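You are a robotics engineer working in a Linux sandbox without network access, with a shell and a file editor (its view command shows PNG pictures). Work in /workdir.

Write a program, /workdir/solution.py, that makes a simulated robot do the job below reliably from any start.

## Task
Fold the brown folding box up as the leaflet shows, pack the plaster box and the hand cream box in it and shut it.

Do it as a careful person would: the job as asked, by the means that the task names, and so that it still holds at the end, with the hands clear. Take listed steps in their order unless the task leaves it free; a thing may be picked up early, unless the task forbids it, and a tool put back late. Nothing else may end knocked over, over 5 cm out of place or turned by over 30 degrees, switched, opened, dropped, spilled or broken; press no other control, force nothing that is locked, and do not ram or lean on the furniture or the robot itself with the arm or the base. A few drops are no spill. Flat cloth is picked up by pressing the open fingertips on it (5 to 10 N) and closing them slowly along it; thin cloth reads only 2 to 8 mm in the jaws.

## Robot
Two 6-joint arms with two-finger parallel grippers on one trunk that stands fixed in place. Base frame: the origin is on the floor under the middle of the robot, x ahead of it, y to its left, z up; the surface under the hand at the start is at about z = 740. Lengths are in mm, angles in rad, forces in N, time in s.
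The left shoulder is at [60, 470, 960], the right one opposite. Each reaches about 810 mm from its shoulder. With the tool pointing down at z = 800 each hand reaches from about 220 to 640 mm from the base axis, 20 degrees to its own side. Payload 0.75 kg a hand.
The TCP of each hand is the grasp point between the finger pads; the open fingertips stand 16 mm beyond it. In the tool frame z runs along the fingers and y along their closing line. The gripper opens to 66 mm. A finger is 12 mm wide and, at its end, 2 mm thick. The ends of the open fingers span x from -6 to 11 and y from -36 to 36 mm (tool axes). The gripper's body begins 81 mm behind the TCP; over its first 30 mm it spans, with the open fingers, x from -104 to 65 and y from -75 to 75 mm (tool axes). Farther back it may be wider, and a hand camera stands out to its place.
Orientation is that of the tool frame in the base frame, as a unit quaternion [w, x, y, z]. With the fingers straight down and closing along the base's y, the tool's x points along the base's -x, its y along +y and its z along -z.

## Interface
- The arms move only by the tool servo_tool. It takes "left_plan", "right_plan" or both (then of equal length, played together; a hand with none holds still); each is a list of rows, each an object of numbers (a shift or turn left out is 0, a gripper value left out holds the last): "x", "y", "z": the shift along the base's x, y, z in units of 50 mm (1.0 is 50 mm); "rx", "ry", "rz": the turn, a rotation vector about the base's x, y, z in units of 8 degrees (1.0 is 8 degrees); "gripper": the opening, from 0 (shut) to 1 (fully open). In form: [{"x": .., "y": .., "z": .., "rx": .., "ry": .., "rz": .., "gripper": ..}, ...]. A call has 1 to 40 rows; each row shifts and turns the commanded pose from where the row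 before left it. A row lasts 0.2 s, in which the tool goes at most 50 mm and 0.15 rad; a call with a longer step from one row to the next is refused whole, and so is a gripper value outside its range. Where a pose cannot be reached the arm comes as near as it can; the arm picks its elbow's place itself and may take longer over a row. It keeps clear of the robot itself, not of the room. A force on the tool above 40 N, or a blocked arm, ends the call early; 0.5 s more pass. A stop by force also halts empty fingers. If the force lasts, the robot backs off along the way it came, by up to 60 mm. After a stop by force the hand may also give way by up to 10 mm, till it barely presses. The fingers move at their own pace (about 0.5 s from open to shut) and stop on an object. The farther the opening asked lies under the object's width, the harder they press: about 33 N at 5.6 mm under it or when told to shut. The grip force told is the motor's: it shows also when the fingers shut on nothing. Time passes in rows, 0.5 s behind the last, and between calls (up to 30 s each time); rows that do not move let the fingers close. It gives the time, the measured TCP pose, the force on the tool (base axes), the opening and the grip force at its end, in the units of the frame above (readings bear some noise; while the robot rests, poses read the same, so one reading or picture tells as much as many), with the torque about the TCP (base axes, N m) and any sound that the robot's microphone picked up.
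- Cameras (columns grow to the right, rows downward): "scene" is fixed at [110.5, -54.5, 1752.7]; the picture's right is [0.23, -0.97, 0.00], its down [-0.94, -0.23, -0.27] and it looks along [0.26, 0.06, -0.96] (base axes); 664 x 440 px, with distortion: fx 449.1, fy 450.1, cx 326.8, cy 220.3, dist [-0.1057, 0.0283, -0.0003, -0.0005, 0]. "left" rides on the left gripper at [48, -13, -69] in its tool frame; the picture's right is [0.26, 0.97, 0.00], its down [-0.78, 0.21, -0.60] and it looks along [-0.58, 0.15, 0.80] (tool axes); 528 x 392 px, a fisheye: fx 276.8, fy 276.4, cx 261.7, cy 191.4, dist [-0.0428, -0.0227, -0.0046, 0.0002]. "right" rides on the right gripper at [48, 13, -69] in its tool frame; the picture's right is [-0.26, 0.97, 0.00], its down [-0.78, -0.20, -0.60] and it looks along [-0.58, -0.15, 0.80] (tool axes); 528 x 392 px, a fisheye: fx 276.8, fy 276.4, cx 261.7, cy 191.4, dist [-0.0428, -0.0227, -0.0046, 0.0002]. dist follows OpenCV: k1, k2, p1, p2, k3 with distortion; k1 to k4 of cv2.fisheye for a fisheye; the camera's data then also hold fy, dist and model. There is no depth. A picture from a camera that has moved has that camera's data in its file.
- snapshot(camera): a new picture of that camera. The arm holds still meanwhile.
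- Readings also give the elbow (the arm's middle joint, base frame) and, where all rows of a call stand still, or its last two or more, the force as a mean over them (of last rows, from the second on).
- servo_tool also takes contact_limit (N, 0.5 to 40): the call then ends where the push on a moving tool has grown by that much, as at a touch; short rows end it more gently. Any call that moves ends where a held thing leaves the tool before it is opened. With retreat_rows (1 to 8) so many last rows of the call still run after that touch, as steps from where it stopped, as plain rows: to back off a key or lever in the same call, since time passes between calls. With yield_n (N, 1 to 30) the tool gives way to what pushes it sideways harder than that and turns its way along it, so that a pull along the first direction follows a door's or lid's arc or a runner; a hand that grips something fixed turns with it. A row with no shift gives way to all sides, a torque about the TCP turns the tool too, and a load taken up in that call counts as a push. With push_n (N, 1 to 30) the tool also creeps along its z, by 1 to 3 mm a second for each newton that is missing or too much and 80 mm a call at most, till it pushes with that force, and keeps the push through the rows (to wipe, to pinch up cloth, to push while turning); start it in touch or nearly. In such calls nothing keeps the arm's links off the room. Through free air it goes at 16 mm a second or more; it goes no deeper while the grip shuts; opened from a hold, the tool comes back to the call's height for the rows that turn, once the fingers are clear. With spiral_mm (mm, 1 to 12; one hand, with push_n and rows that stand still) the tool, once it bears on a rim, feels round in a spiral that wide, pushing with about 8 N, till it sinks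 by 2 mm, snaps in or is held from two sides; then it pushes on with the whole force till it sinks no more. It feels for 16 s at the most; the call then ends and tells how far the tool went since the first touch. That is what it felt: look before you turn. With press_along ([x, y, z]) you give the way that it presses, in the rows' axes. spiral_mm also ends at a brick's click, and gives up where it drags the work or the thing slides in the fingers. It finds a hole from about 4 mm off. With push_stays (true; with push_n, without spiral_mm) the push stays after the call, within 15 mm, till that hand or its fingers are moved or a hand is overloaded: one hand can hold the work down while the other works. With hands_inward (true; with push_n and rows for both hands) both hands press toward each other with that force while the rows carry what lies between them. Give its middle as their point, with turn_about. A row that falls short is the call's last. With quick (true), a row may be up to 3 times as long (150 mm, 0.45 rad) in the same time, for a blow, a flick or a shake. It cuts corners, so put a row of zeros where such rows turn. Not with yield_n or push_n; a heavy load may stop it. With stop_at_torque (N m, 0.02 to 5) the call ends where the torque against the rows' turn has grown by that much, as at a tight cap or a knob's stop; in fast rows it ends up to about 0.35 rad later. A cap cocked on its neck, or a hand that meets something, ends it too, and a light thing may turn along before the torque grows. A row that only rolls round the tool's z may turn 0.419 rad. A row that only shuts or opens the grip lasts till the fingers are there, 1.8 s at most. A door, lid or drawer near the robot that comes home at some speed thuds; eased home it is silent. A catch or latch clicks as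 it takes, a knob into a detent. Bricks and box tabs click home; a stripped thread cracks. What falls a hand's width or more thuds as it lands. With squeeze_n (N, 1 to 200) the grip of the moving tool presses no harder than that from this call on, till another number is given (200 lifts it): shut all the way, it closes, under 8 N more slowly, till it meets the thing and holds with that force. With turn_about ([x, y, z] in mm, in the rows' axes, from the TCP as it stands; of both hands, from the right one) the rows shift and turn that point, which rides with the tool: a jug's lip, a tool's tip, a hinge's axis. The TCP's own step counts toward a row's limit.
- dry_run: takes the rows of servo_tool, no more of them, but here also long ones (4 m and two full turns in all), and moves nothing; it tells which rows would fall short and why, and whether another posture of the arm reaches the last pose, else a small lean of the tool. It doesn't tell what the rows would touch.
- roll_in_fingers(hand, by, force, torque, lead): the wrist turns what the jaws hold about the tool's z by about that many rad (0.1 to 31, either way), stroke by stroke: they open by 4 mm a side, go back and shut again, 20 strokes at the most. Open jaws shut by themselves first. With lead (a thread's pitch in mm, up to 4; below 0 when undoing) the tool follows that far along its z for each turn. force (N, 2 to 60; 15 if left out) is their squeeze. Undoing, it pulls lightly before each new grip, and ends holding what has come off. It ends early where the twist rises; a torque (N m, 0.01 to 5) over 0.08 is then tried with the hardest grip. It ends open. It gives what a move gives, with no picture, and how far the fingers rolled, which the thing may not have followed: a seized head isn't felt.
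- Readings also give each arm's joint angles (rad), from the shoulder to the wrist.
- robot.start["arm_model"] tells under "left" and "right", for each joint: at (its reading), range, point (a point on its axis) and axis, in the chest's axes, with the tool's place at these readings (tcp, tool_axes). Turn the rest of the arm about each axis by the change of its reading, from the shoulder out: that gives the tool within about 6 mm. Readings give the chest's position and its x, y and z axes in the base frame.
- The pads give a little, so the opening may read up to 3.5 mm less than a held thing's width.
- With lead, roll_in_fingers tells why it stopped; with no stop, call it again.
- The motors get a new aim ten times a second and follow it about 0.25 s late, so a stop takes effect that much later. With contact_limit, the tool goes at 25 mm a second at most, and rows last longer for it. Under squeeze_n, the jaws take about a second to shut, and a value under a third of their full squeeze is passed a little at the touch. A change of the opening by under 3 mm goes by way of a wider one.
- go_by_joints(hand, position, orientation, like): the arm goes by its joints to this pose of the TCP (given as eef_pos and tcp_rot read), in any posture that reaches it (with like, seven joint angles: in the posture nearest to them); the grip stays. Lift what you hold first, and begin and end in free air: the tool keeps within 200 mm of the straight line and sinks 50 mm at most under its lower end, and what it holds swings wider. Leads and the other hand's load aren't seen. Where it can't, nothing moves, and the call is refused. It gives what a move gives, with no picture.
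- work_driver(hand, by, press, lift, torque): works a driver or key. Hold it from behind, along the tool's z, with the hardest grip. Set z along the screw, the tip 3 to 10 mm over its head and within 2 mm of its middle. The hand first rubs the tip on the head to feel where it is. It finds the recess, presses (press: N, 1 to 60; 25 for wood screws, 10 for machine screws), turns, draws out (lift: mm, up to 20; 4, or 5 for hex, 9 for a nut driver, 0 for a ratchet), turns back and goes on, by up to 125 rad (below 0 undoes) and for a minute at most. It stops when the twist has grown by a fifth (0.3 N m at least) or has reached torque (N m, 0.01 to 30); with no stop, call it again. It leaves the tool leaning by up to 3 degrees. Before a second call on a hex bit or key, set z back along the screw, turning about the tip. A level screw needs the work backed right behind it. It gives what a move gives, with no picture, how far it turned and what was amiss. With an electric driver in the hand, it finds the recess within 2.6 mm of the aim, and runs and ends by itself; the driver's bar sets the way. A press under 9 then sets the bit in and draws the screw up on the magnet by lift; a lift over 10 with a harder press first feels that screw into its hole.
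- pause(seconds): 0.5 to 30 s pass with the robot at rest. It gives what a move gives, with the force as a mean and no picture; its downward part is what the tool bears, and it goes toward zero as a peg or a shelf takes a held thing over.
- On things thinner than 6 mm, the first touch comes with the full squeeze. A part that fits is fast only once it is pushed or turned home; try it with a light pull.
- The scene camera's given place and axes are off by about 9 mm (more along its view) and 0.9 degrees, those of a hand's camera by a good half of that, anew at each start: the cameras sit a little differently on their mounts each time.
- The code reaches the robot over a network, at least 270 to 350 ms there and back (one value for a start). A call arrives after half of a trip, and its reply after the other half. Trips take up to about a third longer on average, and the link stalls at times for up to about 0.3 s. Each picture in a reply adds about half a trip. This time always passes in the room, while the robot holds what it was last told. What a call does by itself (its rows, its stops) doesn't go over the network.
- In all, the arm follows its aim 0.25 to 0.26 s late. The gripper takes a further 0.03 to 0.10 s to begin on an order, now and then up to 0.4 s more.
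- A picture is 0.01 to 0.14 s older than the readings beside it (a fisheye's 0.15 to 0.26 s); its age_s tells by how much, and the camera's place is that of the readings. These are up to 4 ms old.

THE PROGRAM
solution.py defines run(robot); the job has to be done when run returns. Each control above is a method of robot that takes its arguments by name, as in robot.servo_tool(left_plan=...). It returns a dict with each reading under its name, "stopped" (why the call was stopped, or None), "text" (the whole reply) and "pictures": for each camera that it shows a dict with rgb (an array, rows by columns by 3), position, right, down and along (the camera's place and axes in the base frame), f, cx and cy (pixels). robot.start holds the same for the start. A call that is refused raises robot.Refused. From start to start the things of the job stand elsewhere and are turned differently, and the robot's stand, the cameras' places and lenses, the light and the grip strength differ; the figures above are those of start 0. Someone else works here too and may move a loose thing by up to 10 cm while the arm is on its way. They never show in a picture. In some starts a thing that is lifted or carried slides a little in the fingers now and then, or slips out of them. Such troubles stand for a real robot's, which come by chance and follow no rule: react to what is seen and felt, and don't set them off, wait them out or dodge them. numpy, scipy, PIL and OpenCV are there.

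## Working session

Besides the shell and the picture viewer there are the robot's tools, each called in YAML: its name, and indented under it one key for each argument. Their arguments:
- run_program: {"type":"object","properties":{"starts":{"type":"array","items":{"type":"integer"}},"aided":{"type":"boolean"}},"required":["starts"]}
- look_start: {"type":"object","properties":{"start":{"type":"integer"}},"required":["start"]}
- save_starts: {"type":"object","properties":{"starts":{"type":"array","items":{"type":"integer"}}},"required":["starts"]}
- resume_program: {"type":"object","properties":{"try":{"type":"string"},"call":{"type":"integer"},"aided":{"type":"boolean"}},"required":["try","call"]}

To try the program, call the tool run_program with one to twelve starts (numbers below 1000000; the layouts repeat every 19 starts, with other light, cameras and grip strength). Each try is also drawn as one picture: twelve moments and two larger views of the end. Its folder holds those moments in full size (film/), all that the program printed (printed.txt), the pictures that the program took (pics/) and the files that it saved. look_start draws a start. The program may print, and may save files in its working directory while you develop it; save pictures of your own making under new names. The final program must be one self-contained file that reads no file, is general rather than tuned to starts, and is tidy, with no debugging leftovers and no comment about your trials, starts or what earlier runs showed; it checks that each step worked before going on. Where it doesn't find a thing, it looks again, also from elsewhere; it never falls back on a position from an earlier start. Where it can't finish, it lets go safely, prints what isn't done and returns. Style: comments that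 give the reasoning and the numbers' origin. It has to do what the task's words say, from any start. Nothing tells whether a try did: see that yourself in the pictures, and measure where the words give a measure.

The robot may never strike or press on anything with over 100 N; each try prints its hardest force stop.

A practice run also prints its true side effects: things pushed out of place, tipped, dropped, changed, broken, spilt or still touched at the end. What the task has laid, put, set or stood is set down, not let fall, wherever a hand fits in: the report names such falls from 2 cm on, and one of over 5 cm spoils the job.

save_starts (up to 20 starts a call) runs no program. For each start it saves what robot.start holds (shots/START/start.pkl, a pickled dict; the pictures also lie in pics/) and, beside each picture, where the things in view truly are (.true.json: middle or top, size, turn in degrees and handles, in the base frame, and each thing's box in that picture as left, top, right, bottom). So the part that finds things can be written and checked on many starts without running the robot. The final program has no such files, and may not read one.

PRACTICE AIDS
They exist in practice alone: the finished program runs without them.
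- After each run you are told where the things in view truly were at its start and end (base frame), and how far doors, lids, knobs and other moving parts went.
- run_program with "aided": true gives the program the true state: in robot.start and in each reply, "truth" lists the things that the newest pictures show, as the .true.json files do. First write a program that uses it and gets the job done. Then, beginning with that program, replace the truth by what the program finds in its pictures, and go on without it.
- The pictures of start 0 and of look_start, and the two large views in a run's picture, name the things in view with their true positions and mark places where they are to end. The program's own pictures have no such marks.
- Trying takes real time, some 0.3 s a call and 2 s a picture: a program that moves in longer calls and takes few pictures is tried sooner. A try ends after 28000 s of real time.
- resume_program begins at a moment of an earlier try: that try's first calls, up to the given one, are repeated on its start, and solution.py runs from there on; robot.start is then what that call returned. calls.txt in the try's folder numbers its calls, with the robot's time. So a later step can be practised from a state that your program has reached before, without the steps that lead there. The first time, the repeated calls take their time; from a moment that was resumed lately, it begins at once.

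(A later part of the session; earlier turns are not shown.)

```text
truly, at the start (base frame, mm): brown folding box middle [425.0, 147.0, 741.0], turned 23.0 degrees; plaster box middle [501.0, -161.0, 751.0], turned 13.0 degrees; brown folding box inside top [424.0, 148.0, 743.0], turned 23.0 degrees; hand cream box middle [357.0, -140.0, 753.0], turned 13.0 degrees; brown folding box left front ear middle [362.0, 8.0, 741.0], turned to -0.0 degrees (shut 90.0, open 0.0); brown folding box inner wall middle [489.0, -3.0, 741.0], turned to -0.0 degrees (shut 90.0, open 0.0); brown folding box wall top middle [478.0, 24.0, 741.0], turned to -0.0 degrees (shut 90.0, open 0.0); yellow-taped parcel middle [338.0, -335.0, 761.0], turned -93.0 degrees; brown folding box left side middle [321.0, 102.0, 741.0], turned to -0.0 degrees (shut 90.0, open 0.0); brown folding box left back ear middle [281.0, 196.0, 741.0], turned to 0.0 degrees (shut 90.0, open 0.0); brown folding box front wall middle [466.0, 52.0, 741.0], turned to -0.0 degrees (shut 90.0, open 0.0); brown folding box back wall middle [384.0, 242.0, 741.0], turned to -0.0 degrees (shut 90.0, open 0.0); brown folding box left lid wing middle [250.0, 294.0, 741.0], turned to 0.0 degrees (shut 90.0, open 0.0); brown folding box lid middle [346.0, 332.0, 741.0], turned to 0.0 degrees (shut 90.0, open 0.0); brown folding box right side middle [529.0, 191.0, 741.0], turned to -0.0 degrees (shut 90.0, open 0.0); brown folding box right back ear middle [488.0, 286.0, 741.0], turned to 0.0 degrees (shut 90.0, open 0.0)
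truly, at the end (base frame, mm): brown folding box wall top middle [386.0, -3.0, 794.0], turned to 94.8 degrees (shut 90.0, open 0.0); brown folding box back wall middle [383.0, 148.0, 768.0], turned to 87.7 degrees (shut 90.0, open 0.0); brown folding box front wall middle [386.0, -6.0, 768.0], turned to 89.5 degrees (shut 90.0, open 0.0); brown folding box inner wall middle [386.0, 1.0, 768.0], turned to 84.4 degrees (shut 90.0, open 0.0); brown folding box lid flap middle [386.0, 5.0, 768.0], turned to 85.7 degrees (shut 90.0, open 0.0); brown folding box lid middle [384.0, 78.0, 792.0], turned to 94.0 degrees (shut 90.0, open 0.0); brown folding box right lid wing middle [465.0, 77.0, 772.0], turned to 92.4 degrees (shut 90.0, open 0.0); brown folding box left lid wing middle [303.0, 73.0, 772.0], turned to 92.3 degrees (shut 90.0, open 0.0); brown folding box left side middle [298.0, 69.0, 768.0], turned to 89.9 degrees (shut 90.0, open 0.0); brown folding box right side middle [471.0, 72.0, 768.0], turned to 89.8 degrees (shut 90.0, open 0.0); yellow-taped parcel middle [338.0, -335.0, 761.0], turned -93.0 degrees; leaflet middle [711.0, 94.0, 873.0], turned -95.0 degrees; orange-taped parcel middle [338.0, -428.0, 766.0], turned -87.0 degrees
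truly, parts that move: brown folding box left front ear turns from 90 (shut) to 0 (open) degrees: -0 at the start, -76.4 to 152.5 on the way, 89.6 at the end; brown folding box inner wall turns from 90 (shut) to 0 (open) degrees: -0 at the start, -2.9 to 108.5 on the way, 84.4 at the end; brown folding box wall top turns from 90 (shut) to 0 (open) degrees: -0 at the start, -0.1 to 97.5 on the way, 94.8 at the end; brown folding box left side turns from 90 (shut) to 0 (open) degrees: -0 at the start, -0 to 160.3 on the way, 89.9 at the end; brown folding box left back ear turns from 90 (shut) to 0 (open) degrees: 0 at the start, -69.5 to 149 on the way, 89.5 at the end; brown folding box front wall turns from 90 (shut) to 0 (open) degrees: -0 at the start, -0 to 90.5 on the way, 89.5 at the end; brown folding box back wall turns from 90 (shut) to 0 (open) degrees: -0 at the start, -1.7 to 90.5 on the way, 87.7 at the end; brown folding box left lid wing turns from 90 (shut) to 0 (open) degrees: 0 at the start, -0.3 to 155.7 on the way, 92.3 at the end

start 108: the program ran to its end; ended at 1062 s after 431 calls; force stops 0; side effects: none; picture: runs/095_start108/film.png
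truly, at the start (base frame, mm): brown folding box middle [463.0, 143.0, 741.0], turned 22.0 degrees; plaster box middle [507.0, -172.0, 751.0], turned -128.0 degrees; brown folding box inside top [462.0, 144.0, 743.0], turned 22.0 degrees; hand cream box middle [383.0, -90.0, 753.0], turned 152.0 degrees; brown folding box left front ear middle [396.0, 6.0, 741.0], turned to -0.0 degrees (shut 90.0, open 0.0); brown folding box inner wall middle [524.0, -8.0, 741.0], turned to -0.0 degrees (shut 90.0, open 0.0); brown folding box wall top middle [513.0, 19.0, 741.0], turned to -0.0 degrees (shut 90.0, open 0.0); yellow-taped parcel middle [338.0, -335.0, 761.0], turned -93.0 degrees; brown folding box front wall middle [502.0, 47.0, 741.0], turned to -0.0 degrees (shut 90.0, open 0.0); brown folding box left back ear middle [320.0, 196.0, 741.0], turned to 0.0 degrees (shut 90.0, open 0.0); brown folding box left side middle [358.0, 101.0, 741.0], turned to -0.0 degrees (shut 90.0, open 0.0); brown folding box back wall middle [425.0, 239.0, 741.0], turned to -0.0 degrees (shut 90.0, open 0.0); brown folding box left lid wing middle [292.0, 295.0, 741.0], turned to 0.0 degrees (shut 90.0, open 0.0); brown folding box lid middle [388.0, 330.0, 741.0], turned to 0.0 degrees (shut 90.0, open 0.0); orange-taped parcel middle [338.0, -428.0, 766.0], turned -87.0 degrees; brown folding box right front ear middle [606.0, 90.0, 741.0], turned to -0.0 degrees (shut 90.0, open 0.0)
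truly, at the end (base frame, mm): brown folding box wall top middle [387.0, -7.0, 794.0], turned to 94.8 degrees (shut 90.0, open 0.0); brown folding box front wall middle [387.0, -10.0, 768.0], turned to 89.5 degrees (shut 90.0, open 0.0); brown folding box back wall middle [377.0, 144.0, 768.0], turned to 87.8 degrees (shut 90.0, open 0.0); brown folding box inner wall middle [386.0, -3.0, 768.0], turned to 84.4 degrees (shut 90.0, open 0.0); brown folding box lid flap middle [386.0, 2.0, 766.0], turned to 85.0 degrees (shut 90.0, open 0.0); brown folding box lid middle [382.0, 74.0, 791.0], turned to 94.7 degrees (shut 90.0, open 0.0); brown folding box right lid wing middle [463.0, 76.0, 771.0], turned to 91.5 degrees (shut 90.0, open 0.0); brown folding box right side middle [468.0, 72.0, 768.0], turned to 90.2 degrees (shut 90.0, open 0.0); brown folding box left side middle [296.0, 62.0, 768.0], turned to 90.2 degrees (shut 90.0, open 0.0); yellow-taped parcel middle [338.0, -335.0, 761.0], turned -93.0 degrees; leaflet middle [740.0, 139.0, 873.0], turned -74.0 degrees; orange-taped parcel middle [338.0, -428.0, 766.0], turned -87.0 degrees
truly, parts that move: brown folding box left front ear turns from 90 (shut) to 0 (open) degrees: -0 at the start, -77.3 to 148.8 on the way, 89.6 at the end; brown folding box inner wall turns from 90 (shut) to 0 (open) degrees: -0 at the start, -2.9 to 108.9 on the way, 84.4 at the end; brown folding box wall top turns from 90 (shut) to 0 (open) degrees: -0 at the start, -0.1 to 97.9 on the way, 94.8 at the end; brown folding box front wall turns from 90 (shut) to 0 (open) degrees: -0 at the start, -0 to 90.6 on the way, 89.5 at the end; brown folding box left back ear turns from 90 (shut) to 0 (open) degrees: 0 at the start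, -72.3 to 150 on the way, 89.5 at the end; brown folding box left side turns from 90 (shut) to 0 (open) degrees: -0 at the start, -0 to 160.6 on the way, 90.2 at the end; brown folding box back wall turns from 90 (shut) to 0 (open) degrees: -0 at the start, -1.7 to 90.5 on the way, 87.8 at the end; brown folding box left lid wing turns from 90 (shut) to 0 (open) degrees: 0 at the start, -0.3 to 146 on the way, 88.1 at the end

start 109: the program ran to its end; ended at 969 s after 396 calls; force stops 0; side effects: none; picture: runs/095_start109/film.png
truly, at the start (base frame, mm): brown folding box middle [420.0, 69.0, 741.0], turned -14.0 degrees; plaster box middle [548.0, -192.0, 751.0], turned 93.0 degrees; brown folding box inside top [421.0, 70.0, 743.0], turned -14.0 degrees; hand cream box middle [367.0, -225.0, 753.0], turned -145.0 degrees; brown folding box inner wall middle [381.0, -89.0, 741.0], turned to -0.0 degrees (shut 90.0, open 0.0); yellow-taped parcel middle [388.0, -335.0, 761.0], turned -93.0 degrees; brown folding box wall top middle [388.0, -61.0, 741.0], turned to -0.0 degrees (shut 90.0, open 0.0); brown folding box front wall middle [395.0, -32.0, 741.0], turned to -0.0 degrees (shut 90.0, open 0.0); brown folding box left side middle [310.0, 96.0, 741.0], turned to -0.0 degrees (shut 90.0, open 0.0); brown folding box right front ear middle [505.0, -58.0, 741.0], turned to -0.0 degrees (shut 90.0, open 0.0); brown folding box left front ear middle [286.0, -3.0, 741.0], turned to -0.0 degrees (shut 90.0, open 0.0); brown folding box left back ear middle [336.0, 196.0, 741.0], turned to 0.0 degrees (shut 90.0, open 0.0); brown folding box back wall middle [445.0, 169.0, 741.0], turned to -0.0 degrees (shut 90.0, open 0.0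); orange-taped parcel middle [388.0, -428.0, 766.0], turned -87.0 degrees; brown folding box right side middle [530.0, 41.0, 741.0], turned to -0.0 degrees (shut 90.0, open 0.0); brown folding box right back ear middle [555.0, 140.0, 741.0], turned to 0.0 degrees (shut 90.0, open 0.0)
truly, at the end (base frame, mm): brown folding box middle [388.0, 67.0, 741.0], turned 3.0 degrees; brown folding box wall top middle [392.0, -7.0, 794.0], turned to 94.8 degrees (shut 90.0, open 0.0); brown folding box front wall middle [392.0, -10.0, 768.0], turned to 89.5 degrees (shut 90.0, open 0.0); brown folding box back wall middle [383.0, 144.0, 768.0], turned to 87.7 degrees (shut 90.0, open 0.0); brown folding box inner wall middle [392.0, -3.0, 768.0], turned to 84.4 degrees (shut 90.0, open 0.0); brown folding box lid flap middle [392.0, 2.0, 767.0], turned to 85.5 degrees (shut 90.0, open 0.0); brown folding box lid middle [387.0, 74.0, 792.0], turned to 94.3 degrees (shut 90.0, open 0.0); brown folding box right lid wing middle [468.0, 76.0, 772.0], turned to 92.6 degrees (shut 90.0, open 0.0); brown folding box left lid wing middle [306.0, 66.0, 772.0], turned to 92.1 degrees (shut 90.0, open 0.0); brown folding box right side middle [474.0, 72.0, 768.0], turned to 90.1 degrees (shut 90.0, open 0.0); brown folding box left side middle [301.0, 62.0, 768.0], turned to 90.1 degrees (shut 90.0, open 0.0); yellow-taped parcel middle [388.0, -335.0, 761.0], turned -93.0 degrees; leaflet middle [754.0, 92.0, 873.0], turned -93.0 degrees; orange-taped parcel middle [388.0, -428.0, 766.0], turned -87.0 degrees
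truly, parts that move: brown folding box inner wall turns from 90 (shut) to 0 (open) degrees: -0 at the start, -0.9 to 108.3 on the way, 84.4 at the end; brown folding box wall top turns from 90 (shut) to 0 (open) degrees: -0 at the start, -0.2 to 97.5 on the way, 94.8 at the end; brown folding box front wall turns from 90 (shut) to 0 (open) degrees: -0 at the start, -0 to 90.6 on the way, 89.5 at the end; brown folding box left side turns from 90 (shut) to 0 (open) degrees: -0 at the start, -0 to 160.6 on the way, 90.1 at the end; brown folding box right front ear turns from 90 (shut) to 0 (open) degrees: -0 at the start, -76.2 to 149.7 on the way, 89.6 at the end; brown folding box left front ear turns from 90 (shut) to 0 (open) degrees: -0 at the start, -77.3 to 149.4 on the way, 89.6 at the end; brown folding box left back ear turns from 90 (shut) to 0 (open) degrees: 0 at the start, -71.3 to 151.6 on the way, 89.5 at the end; brown folding box back wall turns from 90 (shut) to 0 (open) degrees: -0 at the start, -1.7 to 90.5 on the way, 87.7 at the end

start 110: the program ran to its end; ended at 1006 s after 413 calls; force stops 0; side effects: none; picture: runs/095_start110/film.png
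truly, at the start (base frame, mm): brown folding box middle [434.0, 48.0, 741.0], turned -10.0 degrees; plaster box middle [288.0, -292.0, 751.0], turned 76.0 degrees; brown folding box inside top [434.0, 49.0, 743.0], turned -10.0 degrees; hand cream box middle [613.0, -180.0, 753.0], turned 54.0 degrees; brown folding box inner wall middle [406.0, -113.0, 741.0], turned to -0.0 degrees (shut 90.0, open 0.0); brown folding box wall top middle [411.0, -84.0, 741.0], turned to -0.0 degrees (shut 90.0, open 0.0); brown folding box front wall middle [416.0, -54.0, 741.0], turned to -0.0 degrees (shut 90.0, open 0.0); brown folding box left side middle [322.0, 67.0, 741.0], turned to -0.0 degrees (shut 90.0, open 0.0); brown folding box left front ear middle [305.0, -34.0, 741.0], turned to -0.0 degrees (shut 90.0, open 0.0); brown folding box right front ear middle [528.0, -73.0, 741.0], turned to -0.0 degrees (shut 90.0, open 0.0); brown folding box left back ear middle [340.0, 168.0, 741.0], turned to 0.0 degrees (shut 90.0, open 0.0); yellow-taped parcel middle [338.0, -435.0, 761.0], turned -93.0 degrees; brown folding box back wall middle [452.0, 149.0, 741.0], turned to -0.0 degrees (shut 90.0, open 0.0); brown folding box left lid wing middle [368.0, 267.0, 741.0], turned to 0.0 degrees (shut 90.0, open 0.0); brown folding box right side middle [545.0, 28.0, 741.0], turned to -0.0 degrees (shut 90.0, open 0.0); brown folding box lid middle [469.0, 246.0, 741.0], turned to 0.0 degrees (shut 90.0, open 0.0)
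truly, at the end (base frame, mm): brown folding box wall top middle [394.0, 11.0, 795.0], turned to 85.5 degrees (shut 90.0, open 0.0); brown folding box front wall middle [395.0, 8.0, 768.0], turned to 89.5 degrees (shut 90.0, open 0.0); brown folding box inner wall middle [394.0, 15.0, 769.0], turned to 93.7 degrees (shut 90.0, open 0.0); brown folding box back wall middle [383.0, 162.0, 768.0], turned to 87.7 degrees (shut 90.0, open 0.0); brown folding box lid flap middle [394.0, 20.0, 767.0], turned to 85.5 degrees (shut 90.0, open 0.0); brown folding box lid middle [389.0, 92.0, 792.0], turned to 94.3 degrees (shut 90.0, open 0.0); brown folding box right lid wing middle [470.0, 95.0, 772.0], turned to 92.0 degrees (shut 90.0, open 0.0); brown folding box right side middle [475.0, 91.0, 768.0], turned to 90.0 degrees (shut 90.0, open 0.0); brown folding box left side middle [303.0, 78.0, 768.0], turned to 90.0 degrees (shut 90.0, open 0.0); leaflet middle [712.0, 158.0, 873.0], turned -94.0 degrees; green face cloth middle [458.0, 533.0, 758.0], its own corners [[379.0, 536.0, 745.0], [461.0, 465.0, 743.0], [606.0, 580.0, 743.0], [356.0, 582.0, 743.0]], 39% lying open; yellow-taped parcel middle [338.0, -435.0, 761.0], turned -93.0 degrees
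truly, parts that move: brown folding box inner wall turns from 90 (shut) to 0 (open) degrees: -0 at the start, -3.4 to 109.2 on the way, 93.7 at the end; brown folding box wall top turns from 90 (shut) to 0 (open) degrees: -0 at the start, -0.3 to 97.6 on the way, 85.5 at the end; brown folding box front wall turns from 90 (shut) to 0 (open) degrees: -0 at the start, -0 to 90.5 on the way, 89.5 at the end; brown folding box left side turns from 90 (shut) to 0 (open) degrees: -0 at the start, -0 to 160.6 on the way, 90 at the end; brown folding box left front ear turns from 90 (shut) to 0 (open) degrees: -0 at the start, -77.3 to 149.9 on the way, 89.6 at the end; brown folding box right front ear turns from 90 (shut) to 0 (open) degrees: -0 at the start, -78 to 148.9 on the way, 89.6 at the end; brown folding box left back ear turns from 90 (shut) to 0 (open) degrees: 0 at the start, -71.7 to 149.7 on the way, 89.5 at the end; brown folding box back wall turns from 90 (shut) to 0 (open) degrees: -0 at the start, -1.7 to 90.5 on the way, 87.7 at the end
```

```bash
cd /workdir; ls; ls dev tmp | head -80; wc -l src/*
```

```text
dev
pics
runs
shots
solution.py
src
start0
tmp
dev:
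__pycache__
base0.py
build
cams.py
clear.py
core0.py
exp_back.txt
exp_head.txt
exp_main.py
exp_side.py
exp_track.txt
fake.py
fr
harness.py
kin0.py
last.sh
lay.py
lf
lg
lights.py
mc.py
moved.py
packed.py
plot.py
probe.py
replay.py
res
sheet.py
sm
src_old
steps0.py
steps1.py
steps2.py
steps3.py
sub.py
t1.py
t10.py
t11.py
t12.py
t13.py
t14.py
t15.py
t16.py
t17.py
t18.py
t19.py
t2.py
t20.py
t3.py
t4.py
t5.py
t6.py
t7.py
t8.py
t9.py
tracer.py
vis0.py

tmp:
a.png
b.png
built.py
fits.pkl
replay.pkl
sol_085.py
sol_092.py
sol_full.py
sol_res.py
sol_roll.py
      0 src/__pycache__
     67 src/a_geometry.py
    273 src/b_arm.py
    132 src/c_box.py
    207 src/d_vision.py
    129 src/e_eyes.py
    454 src/f_fold.py
    227 src/g_pack.py
     85 src/h_job.py
   1574 totalwc: src/__pycache__: Is a directory
```

```bash
cd /workdir; E=1 dev/sm 095 | cut -c1-220 | head -80
```

```text
## 095_start100 424  14 shut the lid t=738
101 Trouble('stopped in row 4 (right hand): the force on the tool passed its limit at 40 N ['raise_side:128', 'loosen_side:113', 'pry:102', 'braced:78']
424 END {front 90 top 95 inner 84 back 88 lid 94 flap 86 NS 90 NFE 90 NBE 90 NW 93 FS 90 FFE 90 FBE 90 FW 92 x 383 y 66 yaw 3}
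## 095_start101 401  14 shut the lid t=693
401 END {front 90 top 88 inner 91 back 88 lid 94 flap 85 NS 90 NFE 90 NBE 90 NW 90 FS 90 FFE 90 FBE 90 FW 92 x 389 y 79 yaw 2}
## 095_start102 389  14 shut the lid t=698
389 END {front 90 top 95 inner 84 back 88 lid 94 flap 86 NS 90 NFE 90 NBE 90 NW 93 FS 90 FFE 90 FBE 90 FW 93 x 392 y 63 yaw 2}
## 095_start103 406  14 shut the lid t=710
406 END {front 90 top 83 inner 96 back 88 lid 94 flap 86 NS 90 NFE 90 NBE 90 NW 93 FS 90 FFE 90 FBE 90 FW 93 x 387 y 75 yaw 1}
## 095_start104 412  14 shut the lid t=728
92 Trouble('stopped in row 3 (right hand): the force on the tool passed its limit at 40 N ['raise_side:128', 'loosen_side:113', 'pry:102', 'braced:78']
412 END {front 90 top 95 inner 84 back 88 lid 95 flap 85 NS 90 NFE 90 NBE 90 NW 93 FS 90 FFE 90 FBE 90 FW 93 x 386 y 61 yaw 3}
## 095_start105 420  14 shut the lid t=725
420 END {front 90 top 82 inner 98 back 88 lid 94 flap 86 NS 90 NFE 90 NBE 90 NW 92 FS 90 FFE 90 FBE 90 FW 93 x 398 y 84 yaw 2}
## 095_start106 432  14 shut the lid t=731
432 END {front 90 top 82 inner 97 back 88 lid 94 flap 86 NS 90 NFE 90 NBE 90 NW 92 FS 90 FFE 90 FBE 90 FW 92 x 385 y 76 yaw 2}
## 095_start107 420  14 shut the lid t=755
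420 END {front 90 top 95 inner 84 back 88 lid 94 flap 86 NS 90 NFE 90 NBE 90 NW 92 FS 90 FFE 90 FBE 90 FW 92 x 384 y 72 yaw 1}
## 095_start108 431  14 shut the lid t=748
431 END {front 90 top 95 inner 84 back 88 lid 95 flap 85 NS 90 NFE 90 NBE 90 NW 88 FS 90 FFE 90 FBE 90 FW 92 x 382 y 68 yaw 4}
## 095_start109 396  14 shut the lid t=700
396 END {front 90 top 95 inner 84 back 88 lid 94 flap 86 NS 90 NFE 90 NBE 90 NW 92 FS 90 FFE 90 FBE 90 FW 93 x 388 y 68 yaw 3}
## 095_start110 413  14 shut the lid t=723
413 END {front 90 top 86 inner 94 back 88 lid 94 flap 86 NS 90 NFE 90 NBE 90 NW 91 FS 90 FFE 90 FBE 90 FW 92 x 389 y 86 yaw 4}
## 095_start314 429  14 shut the lid t=707
429 END {front 90 top 83 inner 96 back 88 lid 94 flap 86 NS 90 NFE 90 NBE 90 NW 93 FS 90 FFE 90 FBE 90 FW 93 x 392 y 76 yaw 3}
```

```bash
cd /workdir; cat src/a_geometry.py src/b_arm.py
```

```text
"""Fold the brown box as the leaflet shows, pack the two goods in it and shut it.

Lengths are in mm and forces in N. Joint angles are in rad, all other angles in degrees.
"""
import contextlib
import copy
import itertools
import re
from collections import namedtuple

import cv2
import numpy as np
from scipy.spatial.transform import Rotation

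TABLE = 740.0
UP = np.array([0, 0, 1.0])
SLACK = np.zeros(3)


class Trouble(Exception):
    """A step did not go as planned."""


class OutOfReach(Trouble):
    """A pose lies beyond what an arm can do."""


# ---------------------------------------------------------------- geometry

def sind(a):
    return np.sin(np.radians(a))


def cosd(a):
    return np.cos(np.radians(a))


def unit(v):
    return np.asarray(v, float) / (np.linalg.norm(v, axis=-1, keepdims=True) + 1e-9)


def turn(vector):
    return cv2.Rodrigues(np.asarray(vector, float))[0]


def turn_vector(matrix):
    return Rotation.from_matrix(matrix).as_rotvec()


def rot_x(a):
    return turn([np.radians(a), 0, 0])


def rot_y(a):
    return turn([0, np.radians(a), 0])


def rot_z(a):
    return turn([0, 0, np.radians(a)])


def tool(yaw, lean=0, toward=0):
    """Fingers down, then leaned so that they point toward the azimuth given.

    At yaw 0 they close along y and the camera is on the -x side.
    """
    return rot_z(toward) @ rot_y(-lean) @ rot_z(yaw - toward) @ np.diag([-1.0, 1, -1])
from a_geometry import *
# ---------------------------------------------------------------- arms

# Link lengths and joint ranges as robot.start["arm_model"] gives them.
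UPPER_ARM = np.array([59.55, 0, 300])
FOREARM = 300.0
HAND = 199.7
JOINT_LOW = np.array([-3.05, -1.81, 0.04, -3.05, -1.83, -3.05])
JOINT_HIGH = np.array([3.05, 1.22, 3.10, 3.05, 2.19, 3.05])
TIP = np.array([0, 0, 16.0])
JAW = 66.0
# How far the joints give under load, in N mm per rad.
STIFFNESS = np.array([180, 240, 240, 30, 150, 10]) * 1000.0
# Sag and friction of the joints, fitted to their readings after moves through free air.
SAG = np.radians([0, 0.68, 0.41, 1.9, 0.66, 0])
PLAY = np.radians([0.17, 0.5, 0.21, 0.07, 0.22, 0.22])
PLAY_BY_WEIGHT = np.radians([0, 0.33, 0.3, 0.6, 0, 0])

# A point of a path: place between the fingertips, tool axes, opening, force to exert.
Point = namedtuple("Point", "place axes opening force", defaults=(None,) * 4)


class Arm:
    """One arm, commanded by where its fingertips truly are.

    The readings are off by an offset in each joint, which calibration finds. Friction makes a
    joint trail its command by a band of play, so the command is made to lead by that band.
    """

    def __init__(self, name, reading):
        self.name = name
        self.side = 1 if name == "left" else -1
        self.shoulder = np.array([60, 470 * self.side, 960.0])
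        self.offsets = np.zeros(6)
        self.reading = reading
        self.opening = min(self.width(), JAW)
        self.friction = 1.0
        # Covariance of the command's place and turn and of the friction, see learn().
        self.doubt = np.diag([0] * 6 + [0.15 ** 2])
        self.restart()

    def restart(self):
        """At the start and after a stop, the command is the one that holds the arm where it is."""
        q = self.read_joints()
        self.command = self.forward(q + 0.85 * self.give(q, SLACK))[:2]
        self.goal = Point(*self.pose(), self.opening, np.zeros(3))
        self.lead = np.zeros(6)
        self.halted = True
        self.doubt = np.diag([2.5 ** 2] * 3 + [0.006 ** 2] * 3 + [self.doubt[6, 6]])

    def forward(self, q):
        """The TCP, the tool's axes, and a point on and the direction of each joint's axis."""
        spin = -self.side
        waist = turn([0, 0, spin * q[0]])
        upper = waist @ turn([0, q[1], 0])
        fore = upper @ turn([0, q[2], 0])
        rolled = fore @ turn([0, 0, spin * q[3]])
        axes = rolled @ turn([0, q[4], 0]) @ turn([0, 0, spin * q[5]])
        elbow = self.shoulder + upper @ UPPER_ARM
        wrist = elbow + fore[:, 2] * FOREARM
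        pivots = np.array([self.shoulder, self.shoulder, elbow, wrist, wrist, wrist])
        lines = np.array([spin * waist[:, 2], waist[:, 1], waist[:, 1],
                          spin * fore[:, 2], rolled[:, 1], spin * axes[:, 2]])
        return wrist + axes[:, 2] * HAND, axes, pivots, lines

    def inverse(self, tcp, axes):
        """Joint angles, elbow up, for a pose of the TCP."""
        wrist = tcp - axes[:, 2] * HAND - self.shoulder
        d, a, b = np.linalg.norm(wrist), np.linalg.norm(UPPER_ARM), FOREARM
        d = min(d, a + b - 0.01)
        azimuth = np.arctan2(wrist[1], wrist[0])
        polar = np.arctan2(np.hypot(wrist[0], wrist[1]), wrist[2])
        upper = (polar - np.arccos((a * a + d * d - b * b) / (2 * a * d))
                 - np.arctan2(UPPER_ARM[0], UPPER_ARM[2]))
        fore = polar + np.arccos((b * b + d * d - a * a) / (2 * b * d))
        m = (turn([0, 0, azimuth]) @ turn([0, fore, 0])).T @ axes
        spin = -self.side
        return np.array([spin * azimuth, upper, fore - upper, spin * np.arctan2(m[1, 2], m[0, 2]),
                         np.arccos(m[2, 2]), spin * np.arctan2(m[2, 1], -m[2, 0])])

    def read_pose(self):
        w, x, y, z = self.reading[self.name + "_tcp_rot"]
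        return (np.array(self.reading[self.name + "_eef_pos"], float),
                Rotation.from_quat([x, y, z, w]).as_matrix())

    def read_joints(self):
        return self.inverse(*self.read_pose())

    def width(self):
        return self.reading[self.name + "_width"]

    def force(self):
        return np.array(self.reading[self.name + "_contact_force"], float)

    def pose(self):
        tcp, axes = self.forward(self.read_joints() + self.offsets)[:2]
        return tcp + axes @ TIP, axes

    def joints_for(self, point):
        """What the joints have to read for the fingertips to be at this point."""
        return self.inverse(point.place - point.axes @ TIP, point.axes) - self.offsets

    def reaches(self, point):
        q = self.joints_for(point)
        aim, margin = q + self.give(q, point.force), self.play(q) + 0.01
        # Under 0.4 rad the elbow is so nearly straight that the arm cannot be steered.
        return (min(q[2], aim[2]) > 0.4 and np.all(aim > JOINT_LOW + margin)
                and np.all(aim < JOINT_HIGH - margin))

    def eased(self, point):
        """The point itself or, at the edge of the reach, the same with the hand turned a little."""
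        for angle, axis in itertools.product(np.linspace(0, 0.2, 6), np.r_[np.eye(3), -np.eye(3)]):
            near = point._replace(axes=point.axes @ turn(angle * axis))
            if self.reaches(near):
                return near
        raise OutOfReach(f"the {self.name} hand cannot reach {point.place.round()}")

    def path(self, *points, step=30):
        """One point for each row along straight lines. What a point leaves out stays as it is."""
        last, out = self.goal, []
        for point in points:
            point = self.eased(Point(*(old if new is None else new for old, new in zip(last, point))))
            q0, q1 = self.joints_for(last), self.joints_for(point)
            swing = turn_vector(point.axes @ last.axes.T)
            # The shortest turn may lead the wrist past its stop, so long ones go by the joints.
            by_joints = abs(q1[5] - q0[5]) > 1.2
            angle = np.abs(q1 - q0)[[0, 3, 4, 5]].sum() if by_joints else np.linalg.norm(swing)
            count = int(np.ceil(max(np.linalg.norm(point.place - last.place) / step, angle / 0.11,
                                    np.linalg.norm(point.force - last.force) / 4, 1)))
            for t in np.arange(1, count + 1) / count:
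                axes = (self.forward(q0 + (q1 - q0) * t + self.offsets)[1] if by_joints
                        else turn(swing * t) @ last.axes)
                between = Point(*(old + (new - old) * t for old, new in zip(last, point)))
                out.append(between._replace(axes=axes))
            last = point
        return out

    def weight(self, q):
        """The lever of the arm's weight about each joint, in forearm lengths."""
        _, axes, pivots, lines = self.forward(q)
        levers = pivots[3] - pivots + 78 * axes[:, 2]
        levers[:2] += 0.64 * (pivots[2] - pivots[:2])
        return -np.cross(lines, levers)[:, 2] / FOREARM

    def give(self, q, force):
        """How far the joints bend under the arm's weight while the fingertips exert a force."""
        tcp, axes, pivots, lines = self.forward(q)
        return (np.cross(lines, tcp + axes @ TIP - pivots) @ force / STIFFNESS
                - SAG * self.weight(q))

    def downward(self):
        """The force to ask for to press straight down: the arm also draws in as it presses."""
        return 0.2 * unit((self.goal.place - self.shoulder) * (1, 1, 0)) - UP

    def play(self, q):
        """Half the friction band, which grows with the weight that a joint bears."""
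        return (PLAY + PLAY_BY_WEIGHT * np.abs(self.weight(q))) * [1, self.friction, 1, 1, 1, 1]

    def rows(self, path):
        """The rows of servo_tool for a path."""
        before, bent_before = self.read_joints(), self.give(self.joints_for(self.goal), self.goal.force)
        self.expected, self.slid = self.read_joints(), np.zeros(6)
        rows = []
        for point in path:
            q = self.joints_for(point)
            bent, play = self.give(q, point.force), self.play(q)
            # The lead crosses the band within the first millimetre or two of a new direction.
            self.lead = np.clip(self.lead + 12 * (q - before) + 3 * (bent - bent_before),
                                -play, play)
            before, bent_before = q, bent
            aim = q + self.lead
            slide = np.clip(self.expected, aim - play, aim + play) - self.expected
            self.slid = np.where(slide * self.slid < 0, 0, self.slid) + slide
            self.expected += slide
            tcp, axes = self.forward(aim + bent)[:2]
            shift, swing = tcp - self.command[0], turn_vector(axes @ self.command[1].T)
            shift *= 49.5 / max(49.5, np.linalg.norm(shift))
            swing *= 0.148 / max(0.148, np.linalg.norm(swing))
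            self.command = (self.command[0] + shift, turn(swing) @ self.command[1])
            row = dict(zip(("x", "y", "z", "rx", "ry", "rz"),
                           np.r_[shift / 50, np.degrees(swing) / 8].tolist()))
            if self.halted or abs(point.opening - self.opening) > 1e-6:
                self.opening, self.halted = point.opening, False
                row["gripper"] = float(np.clip(point.opening / JAW, 0, 1))
            rows.append(row)
        self.goal = path[-1]
        return rows

    def learn(self):
        """After a move through free air, correct what is believed of command and friction.

        The commanded pose is never told, so a Kalman filter infers it from the joints' misses.
        """
        q = self.read_joints()
        tcp, axes, pivots, lines = self.forward(q)
        moved = np.abs(self.slid) > np.radians(0.5)
        jacobian = np.c_[np.cross(lines, tcp - pivots), lines @ axes].T
        effect = np.c_[np.linalg.pinv(jacobian),
                       -np.eye(6)[1] * np.sign(self.slid) * self.play(q)][moved]
        self.doubt += np.diag([0.2 ** 2] * 3 + [0.0003 ** 2] * 3 + [0.01 ** 2])
        if np.linalg.norm(tcp - self.forward(self.expected)[0]) > 8:
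            self.doubt += np.diag([5 ** 2] * 3 + [0.01 ** 2] * 3 + [0])
        noise = np.radians(0.15) ** 2 * np.eye(moved.sum())
        gain = self.doubt @ effect.T @ np.linalg.inv(effect @ self.doubt @ effect.T + noise)
        change = gain @ (q - self.expected)[moved]
        self.doubt -= gain @ effect @ self.doubt
        self.command = (self.command[0] + change[:3], self.command[1] @ turn(change[3:6]))
        self.friction += change[6]


class Body:
    """Both arms and the calls that move them."""

    def __init__(self, robot):
        self.robot = robot
        reading = robot.pause(seconds=0.5)
        self.left, self.right = Arm("left", reading), Arm("right", reading)
        self.arms = (self.left, self.right)
        self.heard = ""
        self.carrying = False

    def call(self, name, **arguments):
        try:
            reply = getattr(self.robot, name)(**arguments)
        except self.robot.Refused as refusal:
            for arm in self.arms:
                arm.restart()
            raise Trouble(f"a call was refused: {refusal}")
        if "left_eef_pos" in reply:
            self.left.reading = self.right.reading = reply
        self.heard += reply["text"]
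        return reply

    def wait(self, seconds):
        self.call("pause", seconds=seconds)

    def follow(self, paths, touching=False):
        """Play a path for one arm or for both. A stop by force or by reach is a Trouble."""
        length, first = max(len(path) for path in paths.values()), 0
        resting = {arm: [arm.goal] for arm in self.arms if arm not in paths}
        for _ in range(length // 40 + 8):
            plans = {arm.name + "_plan":
                     arm.rows((path + path[-1:] * (length - len(path)))[first:first + 40])
                     for arm, path in paths.items()}
            reply = self.call("servo_tool", **plans)
            stopped = reply["stopped"] or ""
            if stopped or "out of reach" in reply["text"]:
                for arm in self.arms:
                    arm.restart()
                # Card that folds away between the fingers is told as a lost hold, and it can
                # jolt the resting hand. Then both hands take up their work again.
                row = re.search(r"row (\d+)", stopped)
                if self.carrying or not row or not (
                        "left the tool" in stopped
                        or any(f"{arm.name} hand" in stopped for arm in resting)):
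                    raise Trouble(stopped or "a move fell short")
                paths = resting | paths
                first += int(row[1]) - 1
                continue
            if not touching:
                for arm in paths.keys() - resting:
                    arm.learn()
            first += 40
            if first >= length:
                return
        raise Trouble("a move is stopped again and again")

    def move(self, arm, *points, step=30):
        self.follow({arm: arm.path(*points, step=step)})

    def push(self, arm, *points, step=4):
        """A slow move in touch with something."""
        self.follow({arm: arm.path(*points, step=step)}, touching=True)
```

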